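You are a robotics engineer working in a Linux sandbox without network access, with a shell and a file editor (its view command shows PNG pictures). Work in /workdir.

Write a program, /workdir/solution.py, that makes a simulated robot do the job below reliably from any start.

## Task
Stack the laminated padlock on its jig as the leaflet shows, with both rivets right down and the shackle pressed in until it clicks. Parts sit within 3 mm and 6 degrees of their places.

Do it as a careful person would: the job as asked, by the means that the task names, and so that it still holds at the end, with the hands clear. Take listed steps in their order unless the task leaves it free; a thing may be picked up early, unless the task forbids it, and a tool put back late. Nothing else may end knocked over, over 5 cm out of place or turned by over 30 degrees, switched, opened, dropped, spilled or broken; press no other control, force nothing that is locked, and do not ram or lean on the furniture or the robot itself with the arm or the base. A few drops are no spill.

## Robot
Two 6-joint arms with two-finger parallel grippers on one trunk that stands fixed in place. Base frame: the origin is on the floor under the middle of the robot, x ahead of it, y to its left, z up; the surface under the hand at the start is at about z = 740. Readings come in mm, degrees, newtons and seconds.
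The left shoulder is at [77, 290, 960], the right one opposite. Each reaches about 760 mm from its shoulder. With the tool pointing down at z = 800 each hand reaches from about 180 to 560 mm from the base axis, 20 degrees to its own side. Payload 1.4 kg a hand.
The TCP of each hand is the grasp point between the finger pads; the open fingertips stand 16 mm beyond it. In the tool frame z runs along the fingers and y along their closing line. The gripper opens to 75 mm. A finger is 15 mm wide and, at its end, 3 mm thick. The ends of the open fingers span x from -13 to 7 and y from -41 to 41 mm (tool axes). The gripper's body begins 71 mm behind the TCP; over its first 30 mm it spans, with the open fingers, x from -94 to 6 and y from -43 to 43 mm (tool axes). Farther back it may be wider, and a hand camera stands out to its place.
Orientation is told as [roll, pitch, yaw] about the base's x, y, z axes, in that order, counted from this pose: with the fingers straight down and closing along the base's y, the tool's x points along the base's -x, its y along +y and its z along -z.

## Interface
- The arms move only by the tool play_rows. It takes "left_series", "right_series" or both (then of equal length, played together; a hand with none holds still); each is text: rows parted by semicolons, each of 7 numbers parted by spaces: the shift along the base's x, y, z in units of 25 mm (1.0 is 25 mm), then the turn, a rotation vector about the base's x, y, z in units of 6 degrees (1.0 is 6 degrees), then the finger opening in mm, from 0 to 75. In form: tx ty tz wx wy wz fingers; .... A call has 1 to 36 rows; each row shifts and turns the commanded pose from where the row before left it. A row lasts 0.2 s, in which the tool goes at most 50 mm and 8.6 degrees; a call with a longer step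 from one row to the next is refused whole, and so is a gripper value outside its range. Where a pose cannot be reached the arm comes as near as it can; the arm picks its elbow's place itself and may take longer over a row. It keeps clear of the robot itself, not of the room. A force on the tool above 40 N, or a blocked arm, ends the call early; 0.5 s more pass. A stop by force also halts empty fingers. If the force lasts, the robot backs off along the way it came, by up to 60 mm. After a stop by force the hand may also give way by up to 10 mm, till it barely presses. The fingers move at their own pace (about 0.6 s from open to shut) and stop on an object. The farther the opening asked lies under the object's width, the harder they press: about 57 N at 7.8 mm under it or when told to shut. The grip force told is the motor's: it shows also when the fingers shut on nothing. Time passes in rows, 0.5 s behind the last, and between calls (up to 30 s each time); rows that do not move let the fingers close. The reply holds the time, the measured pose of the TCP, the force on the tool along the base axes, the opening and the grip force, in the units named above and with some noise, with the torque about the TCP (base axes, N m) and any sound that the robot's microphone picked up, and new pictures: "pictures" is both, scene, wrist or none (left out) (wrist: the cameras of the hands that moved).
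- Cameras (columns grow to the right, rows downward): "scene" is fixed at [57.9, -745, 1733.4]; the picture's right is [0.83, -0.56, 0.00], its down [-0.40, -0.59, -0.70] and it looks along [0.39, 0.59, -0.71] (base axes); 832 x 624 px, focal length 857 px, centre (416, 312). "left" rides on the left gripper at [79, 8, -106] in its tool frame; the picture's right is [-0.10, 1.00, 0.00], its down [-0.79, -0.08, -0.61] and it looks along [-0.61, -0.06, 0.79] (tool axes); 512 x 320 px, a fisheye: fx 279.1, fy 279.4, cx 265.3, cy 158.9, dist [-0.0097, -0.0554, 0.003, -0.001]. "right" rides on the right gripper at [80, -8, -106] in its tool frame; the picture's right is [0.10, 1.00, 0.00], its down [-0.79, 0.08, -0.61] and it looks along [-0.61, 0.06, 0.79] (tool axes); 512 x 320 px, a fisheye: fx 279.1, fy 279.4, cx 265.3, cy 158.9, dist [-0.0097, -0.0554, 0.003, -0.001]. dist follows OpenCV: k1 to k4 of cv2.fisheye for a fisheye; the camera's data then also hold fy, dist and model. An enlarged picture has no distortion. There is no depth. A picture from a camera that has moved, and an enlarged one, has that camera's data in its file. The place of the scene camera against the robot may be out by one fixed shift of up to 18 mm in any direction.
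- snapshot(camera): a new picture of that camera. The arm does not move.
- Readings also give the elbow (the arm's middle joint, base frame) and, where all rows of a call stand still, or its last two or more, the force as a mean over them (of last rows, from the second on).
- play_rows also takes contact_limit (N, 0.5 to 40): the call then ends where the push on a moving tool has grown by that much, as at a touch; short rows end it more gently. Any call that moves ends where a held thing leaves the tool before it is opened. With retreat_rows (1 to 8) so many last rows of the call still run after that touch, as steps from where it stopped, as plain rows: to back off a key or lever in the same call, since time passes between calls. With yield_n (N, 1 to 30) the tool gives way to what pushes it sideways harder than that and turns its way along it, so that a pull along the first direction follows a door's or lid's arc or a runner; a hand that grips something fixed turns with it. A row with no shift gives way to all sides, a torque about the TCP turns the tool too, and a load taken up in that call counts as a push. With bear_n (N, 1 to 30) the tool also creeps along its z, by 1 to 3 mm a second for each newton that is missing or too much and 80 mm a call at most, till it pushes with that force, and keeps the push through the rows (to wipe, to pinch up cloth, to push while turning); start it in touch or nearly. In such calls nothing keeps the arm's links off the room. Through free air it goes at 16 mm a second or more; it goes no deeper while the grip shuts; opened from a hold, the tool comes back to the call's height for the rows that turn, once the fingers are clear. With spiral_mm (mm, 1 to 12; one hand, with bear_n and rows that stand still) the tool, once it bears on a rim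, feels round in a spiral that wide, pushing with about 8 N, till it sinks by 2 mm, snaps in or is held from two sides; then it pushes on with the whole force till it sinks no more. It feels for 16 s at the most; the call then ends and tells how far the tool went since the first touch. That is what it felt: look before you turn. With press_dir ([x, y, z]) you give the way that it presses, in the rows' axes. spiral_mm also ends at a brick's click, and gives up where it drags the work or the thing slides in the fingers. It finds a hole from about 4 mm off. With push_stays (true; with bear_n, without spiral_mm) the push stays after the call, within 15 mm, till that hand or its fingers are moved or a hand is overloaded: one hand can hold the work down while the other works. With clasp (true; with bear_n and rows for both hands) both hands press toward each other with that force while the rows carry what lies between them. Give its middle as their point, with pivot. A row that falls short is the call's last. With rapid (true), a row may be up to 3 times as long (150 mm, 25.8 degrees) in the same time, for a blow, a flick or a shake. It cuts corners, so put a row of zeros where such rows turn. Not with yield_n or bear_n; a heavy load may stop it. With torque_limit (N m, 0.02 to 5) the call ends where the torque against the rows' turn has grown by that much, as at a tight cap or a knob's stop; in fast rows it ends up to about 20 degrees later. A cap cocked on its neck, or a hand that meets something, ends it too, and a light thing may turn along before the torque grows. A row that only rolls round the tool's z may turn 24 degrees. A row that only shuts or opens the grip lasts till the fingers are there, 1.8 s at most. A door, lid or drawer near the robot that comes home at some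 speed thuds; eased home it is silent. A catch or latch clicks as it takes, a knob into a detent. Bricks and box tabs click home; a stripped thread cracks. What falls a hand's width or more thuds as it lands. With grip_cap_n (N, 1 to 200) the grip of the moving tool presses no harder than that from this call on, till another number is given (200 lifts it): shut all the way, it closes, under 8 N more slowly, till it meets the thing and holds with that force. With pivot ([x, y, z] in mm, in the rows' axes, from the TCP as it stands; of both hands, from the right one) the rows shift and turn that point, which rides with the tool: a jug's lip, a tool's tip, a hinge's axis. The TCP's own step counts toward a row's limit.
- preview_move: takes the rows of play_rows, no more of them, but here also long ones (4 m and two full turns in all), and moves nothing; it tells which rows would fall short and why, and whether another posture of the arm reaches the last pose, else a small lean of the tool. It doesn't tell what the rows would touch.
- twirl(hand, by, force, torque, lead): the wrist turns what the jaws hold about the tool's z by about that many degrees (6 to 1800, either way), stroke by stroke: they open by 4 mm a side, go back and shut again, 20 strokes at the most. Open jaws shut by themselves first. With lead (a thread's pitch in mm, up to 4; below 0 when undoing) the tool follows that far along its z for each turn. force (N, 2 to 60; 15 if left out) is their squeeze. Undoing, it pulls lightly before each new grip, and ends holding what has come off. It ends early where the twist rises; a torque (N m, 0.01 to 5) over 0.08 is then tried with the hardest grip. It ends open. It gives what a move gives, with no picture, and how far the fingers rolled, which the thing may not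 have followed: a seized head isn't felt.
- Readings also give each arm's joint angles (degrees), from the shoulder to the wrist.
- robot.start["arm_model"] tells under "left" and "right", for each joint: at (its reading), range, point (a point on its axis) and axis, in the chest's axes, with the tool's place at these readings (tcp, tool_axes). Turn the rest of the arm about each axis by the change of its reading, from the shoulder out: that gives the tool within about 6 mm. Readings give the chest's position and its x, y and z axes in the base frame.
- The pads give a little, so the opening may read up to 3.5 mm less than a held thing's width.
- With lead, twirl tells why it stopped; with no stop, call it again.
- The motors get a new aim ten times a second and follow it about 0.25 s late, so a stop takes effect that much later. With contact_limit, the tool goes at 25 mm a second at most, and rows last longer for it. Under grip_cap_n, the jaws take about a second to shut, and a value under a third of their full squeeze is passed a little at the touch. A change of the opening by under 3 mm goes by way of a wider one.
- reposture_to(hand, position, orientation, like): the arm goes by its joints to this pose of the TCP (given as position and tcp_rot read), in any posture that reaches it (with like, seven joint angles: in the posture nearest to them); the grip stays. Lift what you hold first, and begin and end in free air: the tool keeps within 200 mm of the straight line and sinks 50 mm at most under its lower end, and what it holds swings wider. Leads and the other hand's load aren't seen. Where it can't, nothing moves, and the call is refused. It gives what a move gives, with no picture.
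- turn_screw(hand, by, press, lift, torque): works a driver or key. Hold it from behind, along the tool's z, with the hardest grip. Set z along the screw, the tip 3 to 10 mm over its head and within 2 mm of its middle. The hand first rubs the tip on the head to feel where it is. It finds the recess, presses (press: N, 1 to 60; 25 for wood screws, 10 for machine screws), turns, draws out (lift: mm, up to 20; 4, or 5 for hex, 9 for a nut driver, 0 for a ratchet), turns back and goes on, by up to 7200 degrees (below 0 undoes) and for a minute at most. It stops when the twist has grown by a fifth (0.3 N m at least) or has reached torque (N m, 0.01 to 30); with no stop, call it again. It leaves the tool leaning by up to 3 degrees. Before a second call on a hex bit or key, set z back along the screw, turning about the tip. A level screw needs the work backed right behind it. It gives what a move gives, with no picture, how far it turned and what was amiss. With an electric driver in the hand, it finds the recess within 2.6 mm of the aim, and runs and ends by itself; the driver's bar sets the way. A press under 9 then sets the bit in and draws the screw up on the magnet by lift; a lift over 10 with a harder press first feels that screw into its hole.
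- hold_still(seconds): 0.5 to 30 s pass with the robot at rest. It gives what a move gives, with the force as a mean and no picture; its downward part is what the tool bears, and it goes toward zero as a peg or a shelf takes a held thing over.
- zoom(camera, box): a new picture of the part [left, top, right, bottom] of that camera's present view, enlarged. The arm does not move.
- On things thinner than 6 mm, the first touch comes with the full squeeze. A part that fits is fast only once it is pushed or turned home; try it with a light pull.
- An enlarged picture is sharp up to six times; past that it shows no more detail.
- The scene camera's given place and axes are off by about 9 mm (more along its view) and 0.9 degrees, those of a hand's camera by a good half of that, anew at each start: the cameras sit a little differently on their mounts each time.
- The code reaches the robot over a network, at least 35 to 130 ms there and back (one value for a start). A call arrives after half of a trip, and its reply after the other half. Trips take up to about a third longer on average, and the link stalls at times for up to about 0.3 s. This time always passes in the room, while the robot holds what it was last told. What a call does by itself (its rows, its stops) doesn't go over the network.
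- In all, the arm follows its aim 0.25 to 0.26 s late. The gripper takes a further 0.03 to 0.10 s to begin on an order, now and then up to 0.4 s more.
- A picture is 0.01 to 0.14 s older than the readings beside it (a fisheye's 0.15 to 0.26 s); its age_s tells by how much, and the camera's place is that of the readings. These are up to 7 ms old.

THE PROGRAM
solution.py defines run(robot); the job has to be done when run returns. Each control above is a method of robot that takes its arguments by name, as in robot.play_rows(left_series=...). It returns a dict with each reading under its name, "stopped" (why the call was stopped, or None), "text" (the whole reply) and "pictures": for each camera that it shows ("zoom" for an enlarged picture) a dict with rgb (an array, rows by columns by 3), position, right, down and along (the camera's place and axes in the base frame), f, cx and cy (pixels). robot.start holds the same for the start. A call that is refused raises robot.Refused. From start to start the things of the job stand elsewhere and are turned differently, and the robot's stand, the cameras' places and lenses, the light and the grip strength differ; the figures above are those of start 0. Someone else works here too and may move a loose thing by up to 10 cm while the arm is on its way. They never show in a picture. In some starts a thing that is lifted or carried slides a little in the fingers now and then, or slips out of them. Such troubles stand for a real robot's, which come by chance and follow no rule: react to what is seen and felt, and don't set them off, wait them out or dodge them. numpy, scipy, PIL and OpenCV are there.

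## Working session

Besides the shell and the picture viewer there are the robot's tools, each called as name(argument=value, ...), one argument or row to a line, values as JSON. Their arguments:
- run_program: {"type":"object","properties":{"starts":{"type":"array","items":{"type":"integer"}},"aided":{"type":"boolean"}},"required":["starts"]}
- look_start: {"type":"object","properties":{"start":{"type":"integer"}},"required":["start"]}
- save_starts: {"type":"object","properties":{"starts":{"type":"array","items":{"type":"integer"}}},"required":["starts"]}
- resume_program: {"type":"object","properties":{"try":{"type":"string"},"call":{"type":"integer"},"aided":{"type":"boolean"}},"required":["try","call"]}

Start 0 reads:
t: 0.0
left_position: [311.5, 117.9, 976.1]
left_tcp_rot: [-0.5, -0.2, -0.1]
left_wrist_force: [0.1, 0.3, 0.5]
left_moment: [0.02, 0.0, 0.0]
left_opening: 75.0
left_gripper_force: 0.1
left_joint angles: [31.5, 16.1, 0.0, 87.0, 76.5, 89.6, 31.4]
left_elbow: [140.9, 253.2, 1210.2]
right_position: [297.0, -150.0, 975.4]
right_tcp_rot: [0.5, 0.0, 0.1]
right_wrist_force: [0.0, 0.3, -0.1]
right_moment: [0.0, -0.04, -0.03]
right_opening: 74.9
right_gripper_force: 0.0
right_joint angles: [27.9, 9.9, 0.0, 94.9, 75.0, 89.5, 27.7]
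right_elbow: [118.3, -270.9, 1222.9]
chest position: [-0.2, -0.0, 959.9]
chest axes: [[1.0, -0.0002, 0.0], [0.0002, 1.0, 0.0], [0.0, 0.0, 1.0]]
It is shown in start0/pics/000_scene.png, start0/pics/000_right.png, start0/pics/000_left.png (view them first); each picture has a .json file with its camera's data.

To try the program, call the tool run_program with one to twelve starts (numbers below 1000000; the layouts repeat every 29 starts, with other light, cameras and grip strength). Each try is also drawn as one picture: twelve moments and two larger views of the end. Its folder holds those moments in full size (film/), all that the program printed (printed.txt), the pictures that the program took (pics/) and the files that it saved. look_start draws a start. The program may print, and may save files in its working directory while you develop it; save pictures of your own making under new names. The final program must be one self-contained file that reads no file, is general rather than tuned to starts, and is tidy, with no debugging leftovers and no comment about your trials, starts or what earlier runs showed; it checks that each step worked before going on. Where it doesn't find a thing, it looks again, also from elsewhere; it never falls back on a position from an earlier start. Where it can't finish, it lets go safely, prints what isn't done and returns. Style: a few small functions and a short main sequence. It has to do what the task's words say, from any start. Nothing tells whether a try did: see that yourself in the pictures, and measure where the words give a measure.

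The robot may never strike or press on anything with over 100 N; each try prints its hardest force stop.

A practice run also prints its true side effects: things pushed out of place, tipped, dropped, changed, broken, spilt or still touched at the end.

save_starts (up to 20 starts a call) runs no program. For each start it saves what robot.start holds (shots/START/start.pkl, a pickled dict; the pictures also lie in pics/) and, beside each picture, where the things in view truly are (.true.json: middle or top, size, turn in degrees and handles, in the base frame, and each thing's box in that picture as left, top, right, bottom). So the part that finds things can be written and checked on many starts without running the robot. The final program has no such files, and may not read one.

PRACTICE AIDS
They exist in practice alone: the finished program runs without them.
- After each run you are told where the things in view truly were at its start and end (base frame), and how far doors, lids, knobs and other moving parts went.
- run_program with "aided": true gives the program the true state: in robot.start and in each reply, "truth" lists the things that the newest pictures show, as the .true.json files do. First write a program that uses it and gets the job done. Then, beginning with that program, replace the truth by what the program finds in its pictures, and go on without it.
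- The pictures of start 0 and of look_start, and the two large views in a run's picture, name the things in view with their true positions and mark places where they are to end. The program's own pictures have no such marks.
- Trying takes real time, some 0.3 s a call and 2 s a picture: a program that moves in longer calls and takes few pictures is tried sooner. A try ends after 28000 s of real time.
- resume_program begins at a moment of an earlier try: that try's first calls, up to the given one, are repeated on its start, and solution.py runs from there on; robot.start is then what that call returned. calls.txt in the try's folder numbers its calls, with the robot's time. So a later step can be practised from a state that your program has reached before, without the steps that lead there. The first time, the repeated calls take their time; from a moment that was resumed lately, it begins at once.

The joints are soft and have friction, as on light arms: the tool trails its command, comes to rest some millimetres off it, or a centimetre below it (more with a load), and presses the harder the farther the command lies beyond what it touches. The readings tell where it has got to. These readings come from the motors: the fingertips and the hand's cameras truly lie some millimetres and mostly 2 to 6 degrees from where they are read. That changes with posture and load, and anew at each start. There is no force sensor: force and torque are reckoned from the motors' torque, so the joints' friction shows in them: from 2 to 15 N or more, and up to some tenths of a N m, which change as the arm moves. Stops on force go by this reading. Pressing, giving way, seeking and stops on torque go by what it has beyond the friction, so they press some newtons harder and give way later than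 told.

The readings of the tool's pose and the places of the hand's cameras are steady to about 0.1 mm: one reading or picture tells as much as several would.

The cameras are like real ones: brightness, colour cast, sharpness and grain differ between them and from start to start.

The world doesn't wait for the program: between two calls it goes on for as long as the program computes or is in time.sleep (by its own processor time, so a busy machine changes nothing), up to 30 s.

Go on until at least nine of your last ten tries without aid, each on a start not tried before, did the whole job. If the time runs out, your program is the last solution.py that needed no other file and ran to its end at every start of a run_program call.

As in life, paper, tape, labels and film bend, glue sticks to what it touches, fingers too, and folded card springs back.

```bash
cd /workdir; ls -laR . | head -50; cat start0/pics/*.json; nproc; free -g
```

```text
.:
total 16
drwxr-xr-x  4 agent agent 4096 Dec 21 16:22 .
drwxr-xr-x 22 root  root  4096 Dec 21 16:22 ..
drwxr-xr-x  2 agent agent 4096 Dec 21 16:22 pics
drwxr-xr-x  3 agent agent 4096 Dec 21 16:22 start0

./pics:
total 8
drwxr-xr-x 2 agent agent 4096 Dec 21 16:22 .
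drwxr-xr-x 4 agent agent 4096 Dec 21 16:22 ..

./start0:
total 12
drwxr-xr-x 3 agent agent 4096 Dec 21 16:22 .
drwxr-xr-x 4 agent agent 4096 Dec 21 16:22 ..
drwxr-xr-x 2 agent agent 4096 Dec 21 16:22 pics

./start0/pics:
total 1156
drwxr-xr-x 2 agent agent   4096 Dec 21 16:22 .
drwxr-xr-x 3 agent agent   4096 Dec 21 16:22 ..
-rw-r--r-- 1 agent agent    273 Jan  1  1970 000_left.json
-rw-r--r-- 1 agent agent 213911 Jan  1  1970 000_left.png
-rw-r--r-- 1 agent agent    273 Jan  1  1970 000_right.json
-rw-r--r-- 1 agent agent 223735 Jan  1  1970 000_right.png
-rw-r--r-- 1 agent agent    195 Jan  1  1970 000_scene.json
-rw-r--r-- 1 agent agent 720190 Jan  1  1970 000_scene.png
{"position": [229.5, 126.7, 1082.5], "right": [0.1006, 0.9949, -0.0085], "down": [0.7855, -0.0741, 0.6144], "along": [0.6106, -0.0685, -0.789], "f": 279.1, "cx": 265.3, "cy": 158.9, "fy": 279.4, "dist": [-0.0097, -0.0554, 0.003, -0.001], "model": "fisheye", "age_s": 0.227}{"position": [217.1, -159.5, 1081.8], "right": [-0.0993, 0.9951, 0.0095], "down": [0.7869, 0.0726, 0.6128], "along": [0.6091, 0.0683, -0.7901], "f": 279.1, "cx": 265.3, "cy": 158.9, "fy": 279.4, "dist": [-0.0097, -0.0554, 0.003, -0.001], "model": "fisheye", "age_s": 0.212}{"position": [57.9, -745.0, 1733.4], "right": [0.8299, -0.5579, 0.0], "down": [-0.3956, -0.5886, -0.705], "along": [0.3933, 0.5851, -0.7092], "f": 857.2, "cx": 416.0, "cy": 312.0, "age_s": 0.065}2
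               total        used        free      shared  buff/cache   available
Mem:               3           0           3           0           0           3
Swap:              0           0           0
```

View /workdir/start0/pics/000_scene.png

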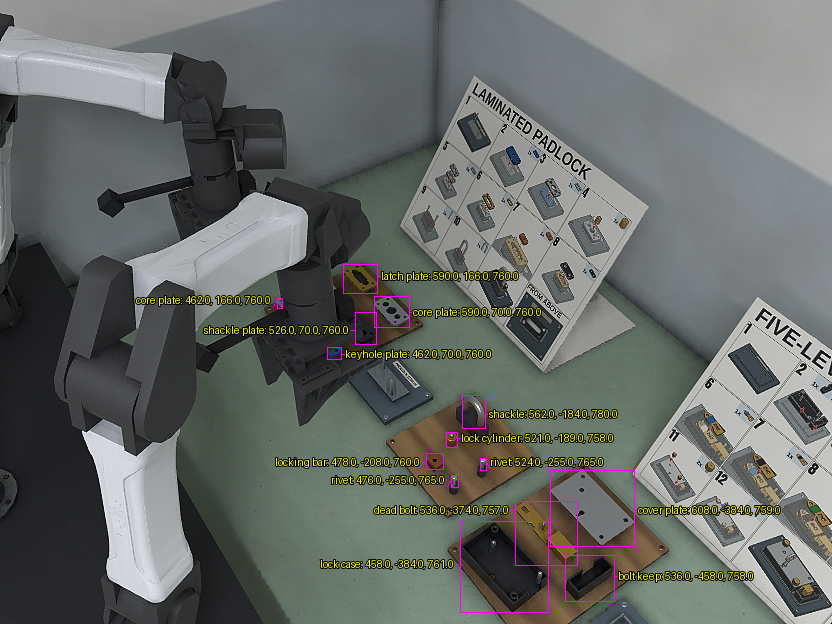

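View /workdir/start0/pics/000_right.png

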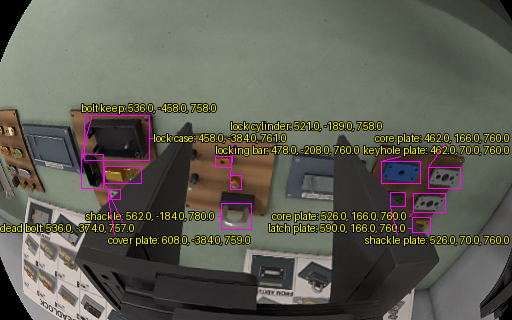

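View /workdir/start0/pics/000_left.png

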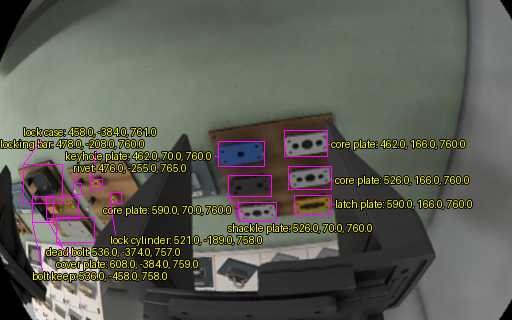

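save_starts(
  starts=[0,1,2,3,4,5,6,7,8,9,10,11,12,13,14,15,16,17,18,19],
)

```text
shots/0: start.pkl, pics/000_scene.true.json, pics/000_right.true.json, pics/000_left.true.json
shots/1: start.pkl, pics/000_scene.true.json, pics/000_right.true.json, pics/000_left.true.json
shots/2: start.pkl, pics/000_scene.true.json, pics/000_right.true.json, pics/000_left.true.json
shots/3: start.pkl, pics/000_scene.true.json, pics/000_right.true.json, pics/000_left.true.json
shots/4: start.pkl, pics/000_scene.true.json, pics/000_right.true.json, pics/000_left.true.json
shots/5: start.pkl, pics/000_scene.true.json, pics/000_right.true.json, pics/000_left.true.json
shots/6: start.pkl, pics/000_scene.true.json, pics/000_right.true.json, pics/000_left.true.json
shots/7: start.pkl, pics/000_scene.true.json, pics/000_right.true.json, pics/000_left.true.json
shots/8: start.pkl, pics/000_scene.true.json, pics/000_right.true.json, pics/000_left.true.json
shots/9: start.pkl, pics/000_scene.true.json, pics/000_right.true.json, pics/000_left.true.json
shots/10: start.pkl, pics/000_scene.true.json, pics/000_right.true.json, pics/000_left.true.json
shots/11: start.pkl, pics/000_scene.true.json, pics/000_right.true.json, pics/000_left.true.json
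shots/12: start.pkl, pics/000_scene.true.json, pics/000_right.true.json, pics/000_left.true.json
shots/13: start.pkl, pics/000_scene.true.json, pics/000_right.true.json, pics/000_left.true.json
shots/14: start.pkl, pics/000_scene.true.json, pics/000_right.true.json, pics/000_left.true.json
shots/15: start.pkl, pics/000_scene.true.json, pics/000_right.true.json, pics/000_left.true.json
shots/16: start.pkl, pics/000_scene.true.json, pics/000_right.true.json, pics/000_left.true.json
shots/17: start.pkl, pics/000_scene.true.json, pics/000_right.true.json, pics/000_left.true.json
shots/18: start.pkl, pics/000_scene.true.json, pics/000_right.true.json, pics/000_left.true.json
shots/19: start.pkl, pics/000_scene.true.json, pics/000_right.true.json, pics/000_left.true.json
```

look_start(
  start=1,
)

```text
t: 0.0
left_position: [255.1, 101.9, 1017.8]
left_tcp_rot: [0.0, -0.7, 0.0]
left_wrist_force: [0.4, 0.1, 0.0]
left_moment: [0.01, 0.04, 0.05]
left_opening: 75.0
left_gripper_force: 0.1
left_joint angles: [39.9, 8.5, 0.0, 86.7, 84.3, 90.4, 39.9]
left_elbow: [104.7, 261.6, 1219.8]
right_position: [299.0, -146.2, 975.2]
right_tcp_rot: [0.4, 0.0, 0.1]
right_wrist_force: [-0.1, -0.1, -0.6]
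right_moment: [-0.01, 0.03, 0.03]
right_opening: 74.8
right_gripper_force: 0.1
right_joint angles: [28.3, 10.8, 0.0, 93.8, 75.2, 89.6, 28.3]
right_elbow: [120.6, -267.3, 1218.5]
chest position: [-0.0, 0.1, 959.9]
chest axes: [[1.0, -0.0002, 0.0], [0.0002, 1.0, 0.0], [0.0, 0.0, 1.0]]
pictures: runs/002_start1/pics/000_scene.png, runs/002_start1/pics/000_right.png, runs/002_start1/pics/000_left.png
```

```bash
cd /workdir; cat shots/0/pics/000_scene.true.json; echo; python3 -c "
import pickle
d=pickle.load(open('shots/0/start.pkl','rb'))
for k,v in d.items():
    if k=='pictures':
        for c,p in v.items(): print(c,{a:(b if a!='rgb' else b.shape) for a,b in p.items()})
    else: print(k,v)
"; python3 -V; pip list 2>/dev/null
```

```text
{"time_s": 0.0, "things": [{"name": "keyhole plate", "centre": [462.0, 70.0, 760.0], "size": [64.0, 33.0, 5.0], "yaw": -90.0, "tilt": 0, "foot_top_z": [758.0, 763.0], "box": [327, 347, 341, 359]}, {"name": "core plate", "centre": [462.0, 166.0, 760.0], "size": [64.0, 33.0, 5.0], "yaw": -90.0, "tilt": 0, "foot_top_z": [758.0, 763.0], "box": [277, 298, 282, 308]}, {"name": "core plate", "centre": [590.0, 70.0, 760.0], "size": [64.0, 33.0, 5.0], "yaw": -90.0, "tilt": 0, "foot_top_z": [758.0, 763.0], "box": [374, 296, 409, 327]}, {"name": "core plate", "centre": [526.0, 166.0, 760.0], "size": [64.0, 33.0, 5.0], "yaw": -90.0, "tilt": 0, "foot_top_z": [758.0, 763.0]}, {"name": "latch plate", "centre": [590.0, 166.0, 760.0], "size": [64.0, 33.0, 5.0], "yaw": -90.0, "tilt": 0, "foot_top_z": [758.0, 763.0], "box": [343, 264, 377, 293]}, {"name": "shackle plate", "centre": [526.0, 70.0, 760.0], "size": [64.0, 33.0, 5.0], "yaw": -90.0, "tilt": 0, "foot_top_z": [758.0, 763.0], "box": [355, 312, 376, 344]}, {"name": "lock cylinder", "centre": [521.0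, -189.0, 758.0], "size": [16.0, 16.0, 20.0], "yaw": -115.0, "tilt": 0, "foot_top_z": [748.0, 768.0], "box": [446, 432, 457, 447]}, {"name": "locking bar", "centre": [478.0, -208.0, 760.0], "size": [23.0, 14.0, 5.0], "yaw": -86.0, "tilt": 0, "foot_top_z": [758.0, 763.0], "box": [426, 453, 443, 469]}, {"name": "rivet", "centre": [476.0, -255.0, 765.0], "size": [8.0, 8.0, 34.0], "yaw": -90.0, "tilt": 0, "foot_top_z": [748.0, 782.0], "box": [451, 475, 458, 487]}, {"name": "rivet", "centre": [524.0, -255.0, 765.0], "size": [8.0, 8.0, 34.0], "yaw": -90.0, "tilt": 0, "foot_top_z": [748.0, 782.0], "box": [480, 458, 486, 470]}, {"name": "shackle", "centre": [562.0, -184.0, 780.0], "size": [44.0, 10.0, 65.0], "yaw": -90.0, "tilt": 3, "foot_top_z": [746.0, 813.0], "box": [462, 395, 485, 428]}, {"name": "lock case", "centre": [458.0, -384.0, 761.0], "size": [100.0, 60.0, 26.0], "yaw": -86.0, "tilt": 0, "foot_top_z": [748.0, 774.0], "box": [460, 521, 548, 612]}, {"name": "dead bolt", "centre": [536.0, -374.0, 757.0], "size": [100.0, 20.0, 18.0], "yaw": -90.0, "tilt": 0, "foot_top_z": [748.0, 766.0], "box": [515, 501, 577, 565]}, {"name": "cover plate", "centre": [608.0, -384.0, 759.0], "size": [100.0, 60.0, 2.0], "yaw": -90.0, "tilt": 0, "foot_top_z": [758.0, 760.0], "box": [550, 470, 634, 546]}, {"name": "bolt keep", "centre": [536.0, -458.0, 758.0], "size": [22.0, 60.0, 21.0], "yaw": -90.0, "tilt": 0, "foot_top_z": [748.0, 769.0], "box": [565, 555, 614, 601]}]}
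stopped None
text t: 0.0
left_position: [311.5, 117.9, 976.1]
left_tcp_rot: [-0.5, -0.2, -0.1]
left_wrist_force: [0.1, 0.3, 0.5]
left_moment: [0.02, 0.0, 0.0]
left_opening: 75.0
left_gripper_force: 0.1
left_joint angles: [31.5, 16.1, 0.0, 87.0, 76.5, 89.6, 31.4]
left_elbow: [140.9, 253.2, 1210.2]
right_position: [297.0, -150.0, 975.4]
right_tcp_rot: [0.5, 0.0, 0.1]
right_wrist_force: [0.0, 0.3, -0.1]
right_moment: [0.0, -0.04, -0.03]
right_opening: 74.9
right_gripper_force: 0.0
right_joint angles: [27.9, 9.9, 0.0, 94.9, 75.0, 89.5, 27.7]
right_elbow: [118.3, -270.9, 1222.9]
chest position: [-0.2, -0.0, 959.9]
chest axes: [[1.0, -0.0002, 0.0], [0.0002, 1.0, 0.0], [0.0, 0.0, 1.0]]
t 0.0
left_position [311.5, 117.9, 976.1]
left_tcp_rot [-0.5, -0.2, -0.1]
left_wrist_force [0.1, 0.3, 0.5]
left_moment [0.02, 0.0, 0.0]
left_opening 75.0
left_gripper_force 0.1
left_joint angles [31.5, 16.1, 0.0, 87.0, 76.5, 89.6, 31.4]
left_elbow [140.9, 253.2, 1210.2]
right_position [297.0, -150.0, 975.4]
right_tcp_rot [0.5, 0.0, 0.1]
right_wrist_force [0.0, 0.3, -0.1]
right_moment [0.0, -0.04, -0.03]
right_opening 74.9
right_gripper_force 0.0
right_joint angles [27.9, 9.9, 0.0, 94.9, 75.0, 89.5, 27.7]
right_elbow [118.3, -270.9, 1222.9]
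chest position [-0.2, -0.0, 959.9]
chest axes [[1.0, -0.0002, 0.0], [0.0002, 1.0, 0.0], [0.0, 0.0, 1.0]]
scene {'position': array([  57.9, -745. , 1733.4]), 'right': array([ 0.8299, -0.5579,  0.    ]), 'down': array([-0.3956, -0.5886, -0.705 ]), 'along': array([ 0.3933,  0.5851, -0.7092]), 'f': 857.2, 'cx': 416.0, 'cy': 312.0, 'age_s': 0.065, 'rgb': (624, 832, 3)}
right {'position': array([ 217.1, -159.5, 1081.8]), 'right': array([-0.0993,  0.9951,  0.0095]), 'down': array([0.7869, 0.0726, 0.6128]), 'along': array([ 0.6091,  0.0683, -0.7901]), 'f': 279.1, 'cx': 265.3, 'cy': 158.9, 'fy': 279.4, 'dist': array([-0.0097, -0.0554,  0.003 , -0.001 ]), 'model': 'fisheye', 'age_s': 0.212, 'rgb': (320, 512, 3)}
left {'position': array([ 229.5,  126.7, 1082.5]), 'right': array([ 0.1006,  0.9949, -0.0085]), 'down': array([ 0.7855, -0.0741,  0.6144]), 'along': array([ 0.6106, -0.0685, -0.789 ]), 'f': 279.1, 'cx': 265.3, 'cy': 158.9, 'fy': 279.4, 'dist': array([-0.0097, -0.0554,  0.003 , -0.001 ]), 'model': 'fisheye', 'age_s': 0.227, 'rgb': (320, 512, 3)}
arm_model {'left': {'at': [31.49, 16.13, 0.0, 86.97, 76.5, 89.64, 31.37], 'range': [[-148.0, 173.0], [-88.0, 118.0], [0.0, 0.0], [2.0, 175.0], [-88.0, 88.0], [2.0, 178.0], [-118.0, 118.0]], 'point': [[60.0, 300.0, -40.9], [77.0, 289.5, 0.0], [77.0, 289.5, 0.0], [139.6, 251.2, 253.6], [354.7, 119.5, 256.5], [388.8, 98.6, 182.8], [355.2, 118.9, 147.2]], 'axis': [[0.0, 0.0, -1.0], [0.5223, 0.8528, 0.0], [0.0, 0.0, 0.0], [0.5223, 0.8528, 0.0], [0.5223, 0.8528, 0.0], [0.8527, -0.5223, 0.007], [-0.0027, 0.0089, 1.0]], 'slides': [False, False, False, False, False, False, False], 'tcp': [311.6, 117.8, 16.1], 'tool_axes': [[-1.0, 0.002, -0.0027], [0.002, 1.0, -0.0089], [0.0027, -0.0089, -1.0]]}, 'right': {'at': [27.86, 9.87, 0.0, 94.9, 74.97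, 89.54, 27.72], 'range': [[-148.0, 173.0], [-88.0, 118.0], [0.0, 0.0], [2.0, 175.0], [-88.0, 88.0], [2.0, 178.0], [-118.0, 118.0]], 'point': [[60.0, -300.0, -40.9], [77.7, -290.6, 0.0], [77.7, -290.6, 0.0], [117.7, -269.5, 260.1], [340.7, -151.6, 255.7], [375.9, -133.1, 181.9], [341.0, -151.2, 146.4]], 'axis': [[0.0, 0.0, 1.0], [-0.4673, 0.8841, 0.0], [0.0, 0.0, 0.0], [-0.4673, 0.8841, 0.0], [-0.4673, 0.8841, 0.0], [-0.8841, -0.4673, -0.0046], [0.0003, 0.0093, -1.0]], 'slides': [False, False, False, False, False, False, False], 'tcp': [297.0, -150.1, 15.4], 'tool_axes': [[-1.0, -0.0025, -0.0003], [-0.0025, 1.0, 0.0093], [0.0003, 0.0093, -1.0]]}}
Python 3.13.15
```

View /workdir/runs/002_start1/pics/000_scene.png

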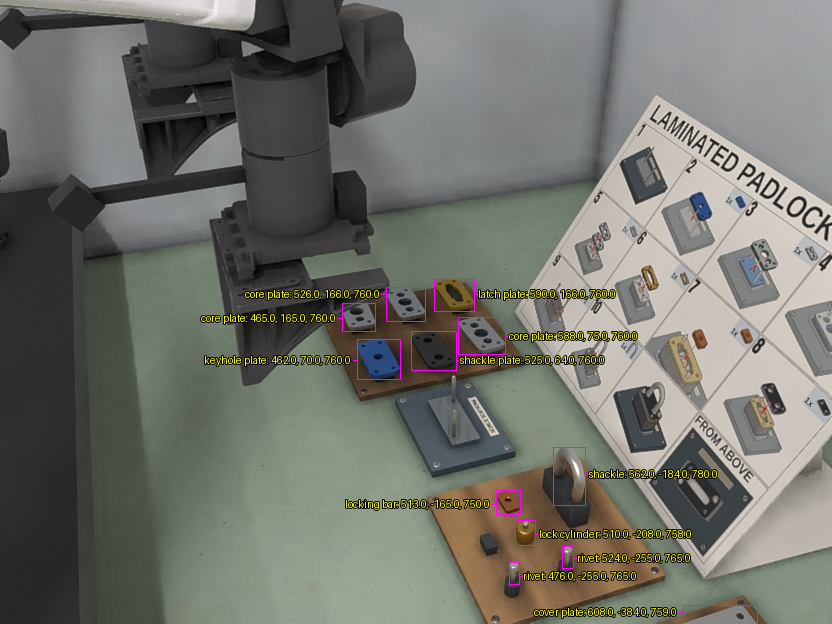

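save_starts(
  starts=[20,21,22,23,24,25,26,27,28,29,30,31,32,33,34,35,36,37,38,39],
)

```text
shots/20: start.pkl, pics/000_scene.true.json, pics/000_right.true.json, pics/000_left.true.json
shots/21: start.pkl, pics/000_scene.true.json, pics/000_right.true.json, pics/000_left.true.json
shots/22: start.pkl, pics/000_scene.true.json, pics/000_right.true.json, pics/000_left.true.json
shots/23: start.pkl, pics/000_scene.true.json, pics/000_right.true.json, pics/000_left.true.json
shots/24: start.pkl, pics/000_scene.true.json, pics/000_right.true.json, pics/000_left.true.json
shots/25: start.pkl, pics/000_scene.true.json, pics/000_right.true.json, pics/000_left.true.json
shots/26: start.pkl, pics/000_scene.true.json, pics/000_right.true.json, pics/000_left.true.json
shots/27: start.pkl, pics/000_scene.true.json, pics/000_right.true.json, pics/000_left.true.json
shots/28: start.pkl, pics/000_scene.true.json, pics/000_right.true.json, pics/000_left.true.json
shots/29: start.pkl, pics/000_scene.true.json, pics/000_right.true.json, pics/000_left.true.json
shots/30: start.pkl, pics/000_scene.true.json, pics/000_right.true.json, pics/000_left.true.json
shots/31: start.pkl, pics/000_scene.true.json, pics/000_right.true.json, pics/000_left.true.json
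shots/32: start.pkl, pics/000_scene.true.json, pics/000_right.true.json, pics/000_left.true.json
shots/33: start.pkl, pics/000_scene.true.json, pics/000_right.true.json, pics/000_left.true.json
shots/34: start.pkl, pics/000_scene.true.json, pics/000_right.true.json, pics/000_left.true.json
shots/35: start.pkl, pics/000_scene.true.json, pics/000_right.true.json, pics/000_left.true.json
shots/36: start.pkl, pics/000_scene.true.json, pics/000_right.true.json, pics/000_left.true.json
shots/37: start.pkl, pics/000_scene.true.json, pics/000_right.true.json, pics/000_left.true.json
shots/38: start.pkl, pics/000_scene.true.json, pics/000_right.true.json, pics/000_left.true.json
shots/39: start.pkl, pics/000_scene.true.json, pics/000_right.true.json, pics/000_left.true.json
```

```bash
cd /workdir; cat > survey.py <<'E'
import json,pickle,sys,numpy as np
for s in range(40):
    d=pickle.load(open(f'shots/{s}/start.pkl','rb'))
    th={}
    for c in ['scene','left','right']:
        for t in json.load(open(f'shots/{s}/pics/000_{c}.true.json'))['things']:
            th[(t['name'],tuple(t['centre']))]=t
    p=d['pictures']['scene']
    print(s,'cam',p['position'],p['f'],'L',d['left_position'],'R',d['right_position'],d['chest position'])
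    print('    ','; '.join(f"{k[0][:7]} {int(k[1][0])},{int(k[1][1])},{int(k[1][2])} y{int(t['yaw'])} t{t['tilt']}" for k,t in sorted(th.items()) if k[0] in('keyhole plate','core plate','latch plate','shackle plate','lock cylinder','locking bar','rivet','shackle')))
E
python3 survey.py
```

```text
0 cam [  57.9 -745.  1733.4] 857.2 L [311.5, 117.9, 976.1] R [297.0, -150.0, 975.4] [-0.2, -0.0, 959.9]
     core pl 462,166,760 y-90 t0; core pl 526,166,760 y-90 t0; core pl 590,70,760 y-90 t0; keyhole 462,70,760 y-90 t0; latch p 590,166,760 y-90 t0; lock cy 521,-189,758 y-115 t0; locking 478,-208,760 y-86 t0; rivet 476,-255,765 y-90 t0; rivet 524,-255,765 y-90 t0; shackle 562,-184,780 y-90 t3; shackle 526,70,760 y-90 t0
1 cam [ 251.2 -644.8 1311.2] 843.3 L [255.1, 101.9, 1017.8] R [299.0, -146.2, 975.2] [-0.0, 0.1, 959.9]
     core pl 465,165,760 y-93 t0; core pl 526,166,760 y-90 t0; core pl 588,75,760 y-86 t0; keyhole 462,70,760 y-90 t0; latch p 590,166,760 y-90 t0; lock cy 510,-208,758 y-99 t0; locking 513,-165,750 y-88 t0; rivet 476,-255,765 y-90 t0; rivet 524,-255,765 y-90 t0; shackle 562,-184,780 y-90 t3; shackle 525,64,760 y-89 t0
2 cam [ -36.8 -867.7 1475.6] 857.2 L [266.9, 60.0, 975.8] R [289.7, -163.5, 1006.6] [-0.1, -0.0, 959.9]
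     core pl 462,163,760 y-88 t0; core pl 526,166,760 y-90 t0; core pl 591,84,760 y-89 t0; keyhole 462,70,760 y-90 t0; latch p 591,169,760 y-93 t0; lock cy 518,-169,758 y-87 t0; locking 492,-205,750 y-82 t0; rivet 476,-255,765 y-90 t0; rivet 524,-255,765 y-90 t0; shackle 562,-184,780 y-90 t3; shackle 523,64,760 y-91 t0
3 cam [ 289.7 -541.2 1468.1] 855.4 L [305.0, 133.2, 975.8] R [293.4, -160.3, 975.4] [0.1, 0.1, 960.0]
     core pl 462,166,760 y-90 t0; core pl 523,172,760 y-91 t0; core pl 590,70,760 y-90 t0; keyhole 462,70,760 y-90 t0; latch p 590,172,760 y-89 t0; lock cy 495,-168,758 y-80 t0; locking 497,-213,750 y-100 t180; rivet 476,-255,765 y-90 t0; rivet 524,-255,765 y-90 t0; shackle 562,-184,780 y-90 t3; shackle 526,70,760 y-90 t0
4 cam [ -43.6 -871.3 1501.3] 857.2 L [315.0, 107.2, 976.1] R [305.9, -136.5, 1000.0] [-0.0, -0.0, 959.9]
     core pl 462,166,760 y-90 t0; core pl 526,166,760 y-90 t0; core pl 590,70,760 y-90 t0; keyhole 462,70,760 y-90 t0; latch p 590,166,760 y-90 t0; lock cy 509,-170,758 y-71 t0; locking 505,-223,750 y-86 t0; rivet 476,-255,765 y-90 t0; rivet 524,-255,765 y-90 t0; shackle 562,-184,780 y-90 t3; shackle 528,64,760 y-86 t0
5 cam [ 258.7 -601.3 1391.4] 857.2 L [266.8, 60.6, 1008.1] R [307.4, -132.7, 1004.7] [-0.2, 0.1, 959.9]
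     core pl 461,156,760 y-87 t0; core pl 526,166,760 y-90 t0; core pl 590,70,760 y-90 t0; keyhole 462,70,760 y-90 t0; latch p 590,166,760 y-90 t0; lock cy 488,-161,758 y-97 t0; locking 513,-203,750 y-61 t0; rivet 476,-255,765 y-90 t0; rivet 524,-255,765 y-90 t0; shackle 562,-184,780 y-90 t3; shackle 528,66,760 y-94 t0
6 cam [ 280.9  100.8 1656.5] 810.8 L [257.6, 94.2, 1009.7] R [340.3, -199.7, 975.6] [-0.0, -0.1, 960.0]
     core pl 462,166,760 y-90 t0; core pl 526,166,760 y-90 t0; core pl 590,70,760 y-90 t0; keyhole 464,85,760 y-94 t0; latch p 590,166,760 y-90 t0; lock cy 531,-191,758 y-119 t0; locking 574,-247,750 y-95 t0; rivet 524,-255,765 y-90 t0; shackle 562,-184,780 y-90 t3; shackle 525,86,760 y-92 t0
7 cam [ 335.9 -540.8 1500.8] 857.2 L [268.1, 57.2, 976.0] R [287.4, -168.3, 1020.0] [0.3, 0.0, 960.0]
     core pl 462,166,760 y-90 t0; core pl 523,165,760 y-90 t0; core pl 587,79,760 y-90 t0; keyhole 462,81,760 y-94 t0; latch p 590,166,760 y-90 t0; lock cy 517,-212,758 y-68 t0; locking 564,-245,750 y-125 t0; rivet 476,-255,765 y-90 t0; rivet 524,-255,765 y-90 t0; shackle 562,-184,780 y-90 t3; shackle 526,70,760 y-90 t0
8 cam [ 225.4 -656.3 1316.6] 857.2 L [261.7, 74.8, 975.8] R [284.2, -172.9, 1009.1] [0.1, -0.0, 960.0]
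     core pl 462,166,760 y-90 t0; core pl 526,166,760 y-90 t0; core pl 590,70,760 y-90 t0; keyhole 462,70,760 y-90 t0; latch p 590,166,760 y-90 t0; lock cy 516,-198,758 y-110 t0; locking 473,-164,750 y-83 t0; rivet 476,-255,765 y-90 t0; rivet 524,-255,765 y-90 t0; shackle 562,-184,780 y-90 t3; shackle 526,70,760 y-90 t0
9 cam [  95.6 -581.6 1303.4] 857.2 L [317.7, 101.1, 976.2] R [289.2, -166.3, 1025.1] [-0.2, 0.1, 960.1]
     core pl 462,166,760 y-90 t0; core pl 526,166,760 y-90 t0; core pl 589,65,760 y-84 t0; keyhole 463,64,760 y-87 t0; latch p 589,149,760 y-89 t0; lock cy 520,-188,758 y-98 t0; locking 481,-188,755 y-88 t26; rivet 476,-255,765 y-90 t0; rivet 524,-255,765 y-90 t0; shackle 562,-184,780 y-90 t3; shackle 526,70,760 y-90 t0
10 cam [  59.7 -868.3 1568.6] 857.2 L [260.0, 84.5, 1000.9] R [296.1, -152.5, 975.1] [-0.1, 0.2, 960.2]
     core pl 462,166,760 y-90 t0; core pl 523,164,760 y-84 t0; core pl 590,70,760 y-90 t0; keyhole 462,70,760 y-90 t0; latch p 590,166,760 y-90 t0; lock cy 516,-168,758 y-61 t0; locking 476,-207,760 y-90 t0; rivet 476,-255,765 y-90 t0; rivet 524,-255,765 y-90 t0; shackle 562,-184,780 y-90 t3; shackle 526,70,760 y-90 t0
11 cam [ 279.9  162.2 1659.7] 800.4 L [257.0, 89.9, 1012.6] R [334.8, -208.7, 975.7] [0.0, -0.1, 959.8]
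     core pl 464,153,760 y-86 t0; core pl 525,162,760 y-87 t0; core pl 590,70,760 y-90 t0; keyhole 461,61,760 y-93 t0; latch p 587,155,760 y-90 t0; lock cy 514,-159,758 y-91 t0; locking 521,-207,750 y-84 t0; rivet 476,-255,765 y-90 t0; rivet 524,-255,765 y-90 t0; shackle 562,-184,780 y-90 t3; shackle 526,70,760 y-90 t0
12 cam [ 303.4  152.5 1632.7] 789.8 L [308.7, 128.3, 975.7] R [284.3, -173.8, 1033.3] [0.1, -0.1, 959.9]
     core pl 462,166,760 y-90 t0; core pl 526,166,760 y-90 t0; core pl 590,75,760 y-86 t0; keyhole 462,70,760 y-90 t0; latch p 590,166,760 y-90 t0; lock cy 490,-169,758 y-72 t0; locking 490,-207,750 y-90 t0; rivet 476,-255,765 y-90 t0; rivet 524,-255,765 y-90 t0; shackle 562,-184,780 y-90 t3; shackle 526,80,760 y-88 t0
13 cam [ 269.2 -271.3 1600.4] 735.9 L [319.2, 100.6, 975.6] R [299.9, -146.1, 975.9] [0.1, 0.0, 960.1]
     core pl 462,166,760 y-90 t0; core pl 525,160,760 y-93 t0; core pl 587,72,760 y-89 t0; keyhole 465,83,760 y-91 t0; latch p 590,166,760 y-90 t0; lock cy 491,-164,758 y-68 t0; locking 514,-217,750 y-93 t0; rivet 476,-255,765 y-90 t0; rivet 524,-255,765 y-90 t0; shackle 562,-184,780 y-90 t3; shackle 526,70,760 y-90 t0
14 cam [ 131.2 -899.7 1499.7] 857.2 L [263.9, 66.2, 976.0] R [326.3, -220.1, 999.4] [-0.1, 0.1, 960.0]
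     core pl 461,158,760 y-90 t0; core pl 526,166,760 y-90 t0; core pl 590,70,760 y-90 t0; keyhole 465,66,760 y-83 t0; latch p 590,166,760 y-90 t0; lock cy 511,-212,758 y-122 t0; locking 489,-164,750 y-82 t0; rivet 476,-255,765 y-90 t0; rivet 524,-255,765 y-90 t0; shackle 562,-184,780 y-90 t3; shackle 526,70,760 y-90 t0
15 cam [ 391.7 -545.7 1517.3] 857.2 L [316.6, 102.3, 976.1] R [291.0, -162.1, 1004.3] [-0.0, 0.1, 960.0]
     core pl 462,166,760 y-90 t0; core pl 526,166,760 y-90 t0; core pl 590,81,760 y-93 t0; keyhole 463,81,760 y-87 t0; latch p 590,166,760 y-90 t0; lock cy 532,-180,758 y-82 t0; locking 513,-220,750 y-124 t0; rivet 476,-255,765 y-90 t0; rivet 524,-255,765 y-90 t0; shackle 562,-184,780 y-90 t3; shackle 526,70,760 y-90 t0
16 cam [ 294.8 -527.6 1544.7] 791.7 L [262.1, 72.9, 976.2] R [276.5, -186.5, 1031.7] [0.2, -0.0, 959.9]
     core pl 462,166,760 y-90 t0; core pl 529,162,760 y-96 t0; core pl 590,70,760 y-90 t0; keyhole 462,70,760 y-90 t0; latch p 590,166,760 y-90 t0; lock cy 494,-170,758 y-106 t0; locking 526,-209,750 y-94 t0; rivet 476,-255,765 y-90 t0; rivet 524,-255,765 y-90 t0; shackle 562,-184,780 y-90 t3; shackle 526,70,760 y-90 t0
17 cam [   6.  -780.1 1607.6] 857.2 L [314.3, 109.4, 976.2] R [291.1, -163.7, 1022.5] [0.0, -0.0, 960.1]
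     core pl 463,161,760 y-89 t0; core pl 524,166,760 y-82 t0; core pl 590,70,760 y-90 t0; keyhole 463,74,760 y-89 t0; latch p 590,166,760 y-90 t0; lock cy 504,-157,758 y-95 t0; locking 562,-241,750 y-114 t0; rivet 476,-255,765 y-90 t0; rivet 524,-255,765 y-90 t0; shackle 562,-184,780 y-90 t3; shackle 526,70,760 y-90 t0
18 cam [ 245.4 -600.4 1367.1] 849.9 L [311.1, 117.2, 976.1] R [292.8, -158.9, 975.1] [-0.1, -0.0, 959.9]
     core pl 464,151,760 y-92 t0; core pl 526,166,760 y-90 t0; core pl 590,70,760 y-90 t0; keyhole 463,69,760 y-95 t0; latch p 587,167,760 y-89 t0; lock cy 506,-167,758 y-71 t0; locking 510,-217,750 y-94 t0; rivet 476,-255,765 y-90 t0; rivet 524,-255,765 y-90 t0; shackle 562,-184,780 y-90 t3; shackle 526,70,760 y-90 t0
19 cam [ 264.6  108.5 1675. ] 802.2 L [265.3, 62.7, 976.4] R [350.9, -233.1, 975.6] [-0.0, 0.0, 959.9]
     core pl 462,166,760 y-90 t0; core pl 526,166,760 y-90 t0; core pl 587,79,760 y-87 t0; keyhole 462,70,760 y-90 t0; latch p 590,166,760 y-90 t0; lock cy 523,-212,758 y-104 t0; locking 569,-246,750 y-66 t0; rivet 476,-255,765 y-90 t0; rivet 524,-255,765 y-90 t0; shackle 562,-184,780 y-90 t3; shackle 526,70,760 y-90 t0
20 cam [ 236.6 -468.6 1523.8] 830.1 L [266.7, 61.9, 1016.8] R [305.6, -142.3, 978.8] [0.0, -0.1, 959.8]
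     core pl 462,166,760 y-90 t0; core pl 525,155,760 y-89 t0; core pl 590,70,760 y-90 t0; keyhole 462,70,760 y-90 t0; latch p 590,152,760 y-87 t0; lock cy 517,-180,758 y-75 t0; locking 479,-176,750 y-73 t0; rivet 476,-255,765 y-90 t0; rivet 524,-255,765 y-90 t0; shackle 562,-184,780 y-90 t3; shackle 527,75,760 y-92 t0
21 cam [ 316.1  -13.4 1708.5] 754.9 L [261.5, 75.2, 975.9] R [337.1, -203.4, 975.4] [-0.1, 0.1, 960.1]
     core pl 462,166,760 y-90 t0; core pl 526,166,760 y-90 t0; core pl 590,70,760 y-90 t0; keyhole 462,86,760 y-93 t0; latch p 590,166,760 y-90 t0; lock cy 514,-186,758 y-101 t0; locking 480,-168,750 y-90 t0; shackle 562,-184,780 y-90 t3; shackle 526,70,760 y-90 t0
22 cam [ 285.6  215.8 1640.7] 840.8 L [261.9, 74.7, 976.4] R [305.6, -131.0, 975.8] [-0.0, 0.1, 960.1]
     core pl 462,166,760 y-90 t0; core pl 526,166,760 y-90 t0; core pl 590,70,760 y-90 t0; keyhole 462,70,760 y-90 t0; latch p 590,162,760 y-90 t0; lock cy 532,-176,758 y-79 t0; locking 484,-171,750 y-110 t0; rivet 476,-255,765 y-90 t0; rivet 524,-255,765 y-90 t0; shackle 562,-184,780 y-90 t3; shackle 528,72,760 y-88 t0
23 cam [ 206.7 -624.  1282. ] 829.2 L [306.2, 127.4, 975.4] R [285.4, -172.4, 1022.3] [0.0, 0.0, 960.1]
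     core pl 462,166,760 y-90 t0; core pl 523,162,760 y-88 t0; core pl 590,73,760 y-87 t0; keyhole 465,83,760 y-91 t0; latch p 590,166,760 y-90 t0; lock cy 527,-170,758 y-98 t0; locking 557,-235,750 y-86 t0; rivet 476,-255,765 y-90 t0; rivet 524,-255,765 y-90 t0; shackle 562,-184,780 y-90 t3; shackle 525,68,760 y-86 t0
24 cam [ 284.1  114.1 1673. ] 851.1 L [262.1, 72.8, 976.0] R [306.5, -130.4, 975.8] [0.0, -0.1, 960.0]
     core pl 462,166,760 y-90 t0; core pl 526,166,760 y-90 t0; core pl 590,70,760 y-90 t0; keyhole 465,81,760 y-90 t0; latch p 590,166,760 y-90 t0; lock cy 528,-184,758 y-54 t0; locking 492,-199,750 y-85 t0; shackle 562,-184,780 y-90 t3; shackle 526,66,760 y-79 t0
25 cam [ 325.6 -628.1 1420.5] 857.2 L [306.2, 130.9, 975.5] R [328.2, -217.2, 975.4] [-0.1, 0.2, 960.1]
     core pl 462,166,760 y-90 t0; core pl 526,166,760 y-90 t0; core pl 590,70,760 y-90 t0; keyhole 462,70,760 y-90 t0; latch p 588,169,760 y-87 t0; lock cy 509,-172,758 y-91 t0; locking 476,-207,760 y-90 t0; rivet 476,-255,765 y-90 t0; rivet 524,-255,765 y-90 t0; shackle 562,-184,780 y-90 t3; shackle 524,80,760 y-84 t0
26 cam [ 320.1   90.3 1674.8] 812.7 L [267.3, 58.6, 975.4] R [333.6, -208.4, 975.7] [0.2, -0.1, 959.9]
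     core pl 462,166,760 y-90 t0; core pl 530,170,760 y-92 t0; core pl 590,70,760 y-90 t0; keyhole 462,70,760 y-90 t0; latch p 590,166,760 y-90 t0; lock cy 513,-164,758 y-83 t0; locking 489,-209,750 y-94 t0; rivet 476,-255,765 y-90 t0; rivet 524,-255,765 y-90 t0; shackle 562,-184,780 y-90 t3; shackle 529,75,760 y-95 t0
27 cam [ 266.3 -632.3 1355.8] 857.2 L [318.2, 100.2, 976.1] R [302.1, -139.3, 1016.1] [0.1, 0.1, 960.0]
     core pl 462,166,760 y-90 t0; core pl 527,164,760 y-92 t0; core pl 590,70,760 y-90 t0; keyhole 465,70,760 y-97 t0; latch p 590,166,760 y-90 t0; lock cy 519,-176,758 y-112 t0; locking 522,-220,750 y-112 t0; rivet 476,-255,765 y-90 t0; rivet 524,-255,765 y-90 t0; shackle 562,-184,780 y-90 t3; shackle 526,70,760 y-90 t0
28 cam [ 227.6 -453.8 1524.3] 836.1 L [266.6, 62.5, 975.7] R [303.9, -135.6, 996.1] [-0.0, -0.1, 959.9]
     core pl 462,166,760 y-90 t0; core pl 526,166,760 y-90 t0; core pl 590,70,760 y-90 t0; keyhole 462,68,760 y-91 t0; latch p 589,166,760 y-90 t0; lock cy 523,-178,758 y-71 t0; locking 488,-174,750 y-88 t0; rivet 476,-255,765 y-90 t0; rivet 524,-255,765 y-90 t0; shackle 562,-184,780 y-90 t3; shackle 526,70,760 y-90 t0
29 cam [ -51.6 -848.5 1548.5] 857.2 L [265.5, 67.4, 1014.5] R [304.7, -133.5, 975.6] [0.1, -0.2, 960.1]
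     core pl 462,166,760 y-90 t0; core pl 526,166,760 y-90 t0; core pl 590,70,760 y-90 t0; keyhole 462,70,760 y-90 t0; latch p 590,166,760 y-90 t0; lock cy 521,-189,758 y-115 t0; locking 478,-208,760 y-86 t0; rivet 476,-255,765 y-90 t0; rivet 524,-255,765 y-90 t0; shackle 562,-184,780 y-90 t3; shackle 526,70,760 y-90 t0
30 cam [  52.2 -850.7 1549. ] 857.2 L [318.7, 103.3, 976.4] R [304.8, -133.8, 1014.3] [0.4, -0.1, 960.1]
     core pl 465,165,760 y-93 t0; core pl 526,166,760 y-90 t0; core pl 588,75,760 y-86 t0; keyhole 462,70,760 y-90 t0; latch p 590,166,760 y-90 t0; lock cy 510,-208,758 y-99 t0; locking 513,-165,750 y-88 t0; rivet 476,-255,765 y-90 t0; rivet 524,-255,765 y-90 t0; shackle 562,-184,780 y-90 t3; shackle 525,64,760 y-89 t0
31 cam [ -16.4 -838.5 1534.9] 857.2 L [262.2, 72.5, 976.0] R [295.3, -154.9, 975.2] [-0.1, 0.0, 960.1]
     core pl 462,163,760 y-88 t0; core pl 526,166,760 y-90 t0; core pl 591,84,760 y-89 t0; keyhole 462,70,760 y-90 t0; latch p 591,169,760 y-93 t0; lock cy 518,-169,758 y-87 t0; locking 492,-205,750 y-82 t0; rivet 476,-255,765 y-90 t0; rivet 524,-255,765 y-90 t0; shackle 562,-184,780 y-90 t3; shackle 523,64,760 y-91 t0
32 cam [ 298.4  113.7 1654.6] 806.5 L [265.4, 67.3, 975.7] R [338.6, -203.5, 975.6] [0.0, 0.0, 959.9]
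     core pl 462,166,760 y-90 t0; core pl 523,172,760 y-91 t0; core pl 590,70,760 y-90 t0; keyhole 462,70,760 y-90 t0; latch p 590,172,760 y-89 t0; lock cy 495,-168,758 y-80 t0; locking 497,-213,750 y-100 t180; rivet 524,-255,765 y-90 t0; shackle 562,-184,780 y-90 t3; shackle 526,70,760 y-90 t0
33 cam [ 268.7  233.3 1648.8] 857.2 L [267.1, 61.7, 1013.8] R [305.0, -134.0, 975.5] [0.1, 0.1, 959.9]
     core pl 462,166,760 y-90 t0; core pl 526,166,760 y-90 t0; core pl 590,70,760 y-90 t0; keyhole 462,70,760 y-90 t0; latch p 590,166,760 y-90 t0; lock cy 509,-170,758 y-71 t0; locking 505,-223,750 y-86 t0; rivet 476,-255,765 y-90 t0; rivet 524,-255,765 y-90 t0; shackle 562,-184,780 y-90 t3; shackle 528,64,760 y-86 t0
34 cam [ 213.6 -504.9 1471. ] 857.2 L [317.9, 98.2, 976.2] R [303.7, -146.6, 1002.8] [-0.1, 0.1, 960.0]
     core pl 461,156,760 y-87 t0; core pl 526,166,760 y-90 t0; core pl 590,70,760 y-90 t0; keyhole 462,70,760 y-90 t0; latch p 590,166,760 y-90 t0; lock cy 488,-161,758 y-97 t0; locking 513,-203,750 y-61 t0; rivet 476,-255,765 y-90 t0; rivet 524,-255,765 y-90 t0; shackle 562,-184,780 y-90 t3; shackle 528,66,760 y-94 t0
35 cam [ 341.2 -676.9 1332.2] 855.9 L [311.9, 117.7, 976.4] R [307.2, -129.5, 975.7] [0.1, -0.0, 960.0]
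     core pl 462,166,760 y-90 t0; core pl 526,166,760 y-90 t0; core pl 590,70,760 y-90 t0; keyhole 464,85,760 y-94 t0; latch p 590,166,760 y-90 t0; lock cy 531,-191,758 y-119 t0; locking 574,-247,750 y-95 t0; rivet 476,-255,765 y-90 t0; rivet 524,-255,765 y-90 t0; shackle 562,-184,780 y-90 t3; shackle 525,86,760 y-92 t0
36 cam [ 307.8 -656.2 1365.7] 857.2 L [264.1, 65.7, 1009.9] R [338.0, -202.6, 975.5] [0.0, 0.1, 959.9]
     core pl 462,166,760 y-90 t0; core pl 523,165,760 y-90 t0; core pl 587,79,760 y-90 t0; keyhole 462,81,760 y-94 t0; latch p 590,166,760 y-90 t0; lock cy 517,-212,758 y-68 t0; locking 564,-245,750 y-125 t0; rivet 476,-255,765 y-90 t0; rivet 524,-255,765 y-90 t0; shackle 562,-184,780 y-90 t3; shackle 526,70,760 y-90 t0
37 cam [ 188.2 -632.5 1328.6] 857.2 L [319.0, 97.2, 976.3] R [305.1, -135.2, 1012.3] [0.0, -0.0, 960.1]
     core pl 462,166,760 y-90 t0; core pl 526,166,760 y-90 t0; core pl 590,70,760 y-90 t0; keyhole 462,70,760 y-90 t0; latch p 590,166,760 y-90 t0; lock cy 516,-198,758 y-110 t0; locking 473,-164,750 y-83 t0; rivet 476,-255,765 y-90 t0; rivet 524,-255,765 y-90 t0; shackle 562,-184,780 y-90 t3; shackle 526,70,760 y-90 t0
38 cam [ 108.4 -574.4 1325.9] 857.2 L [312.4, 116.5, 976.1] R [288.7, -166.0, 999.5] [0.1, -0.2, 960.2]
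     core pl 462,166,760 y-90 t0; core pl 526,166,760 y-90 t0; core pl 589,65,760 y-84 t0; keyhole 463,64,760 y-87 t0; latch p 589,149,760 y-89 t0; lock cy 520,-188,758 y-98 t0; locking 481,-188,755 y-88 t26; rivet 476,-255,765 y-90 t0; rivet 524,-255,765 y-90 t0; shackle 562,-184,780 y-90 t3; shackle 526,70,760 y-90 t0
39 cam [ 261.4 -451.9 1550.6] 737.3 L [261.1, 75.2, 975.9] R [284.2, -172.2, 1010.6] [0.0, 0.0, 959.9]
     core pl 462,166,760 y-90 t0; core pl 523,164,760 y-84 t0; core pl 590,70,760 y-90 t0; keyhole 462,70,760 y-90 t0; latch p 590,166,760 y-90 t0; lock cy 516,-168,758 y-61 t0; locking 476,-207,760 y-90 t0; rivet 476,-255,765 y-90 t0; rivet 524,-255,765 y-90 t0; shackle 562,-184,780 y-90 t3; shackle 526,70,760 y-90 t0
```

```bash
cd /workdir; cat > solution.py <<'E'
import numpy as np
def run(robot):
    r=robot.play_rows(left_series="-1 1.5 0.5 0 0 0 75;"*3+"0 0 0 0 0 0 75", right_series="-0.5 -1.5 0.5 0 0 0 75;"*3+"0 0 0 0 0 0 75", pictures="both")
    print(r['text'])
    for box in ([500,80,832,330],[500,250,832,580],[590,110,730,260],[690,180,830,320],[520,210,680,330],[520,280,680,400],[620,290,780,420],[590,370,770,520],[660,420,800,550],[380,360,530,480],[320,265,520,415],[430,440,630,610]):
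        z=robot.zoom(camera="scene",box=box)
        print(z['text'], {k:(v.shape if k=='rgb' else v) for k,v in z['pictures']['zoom'].items()})
E
```

```text
(no output)
```

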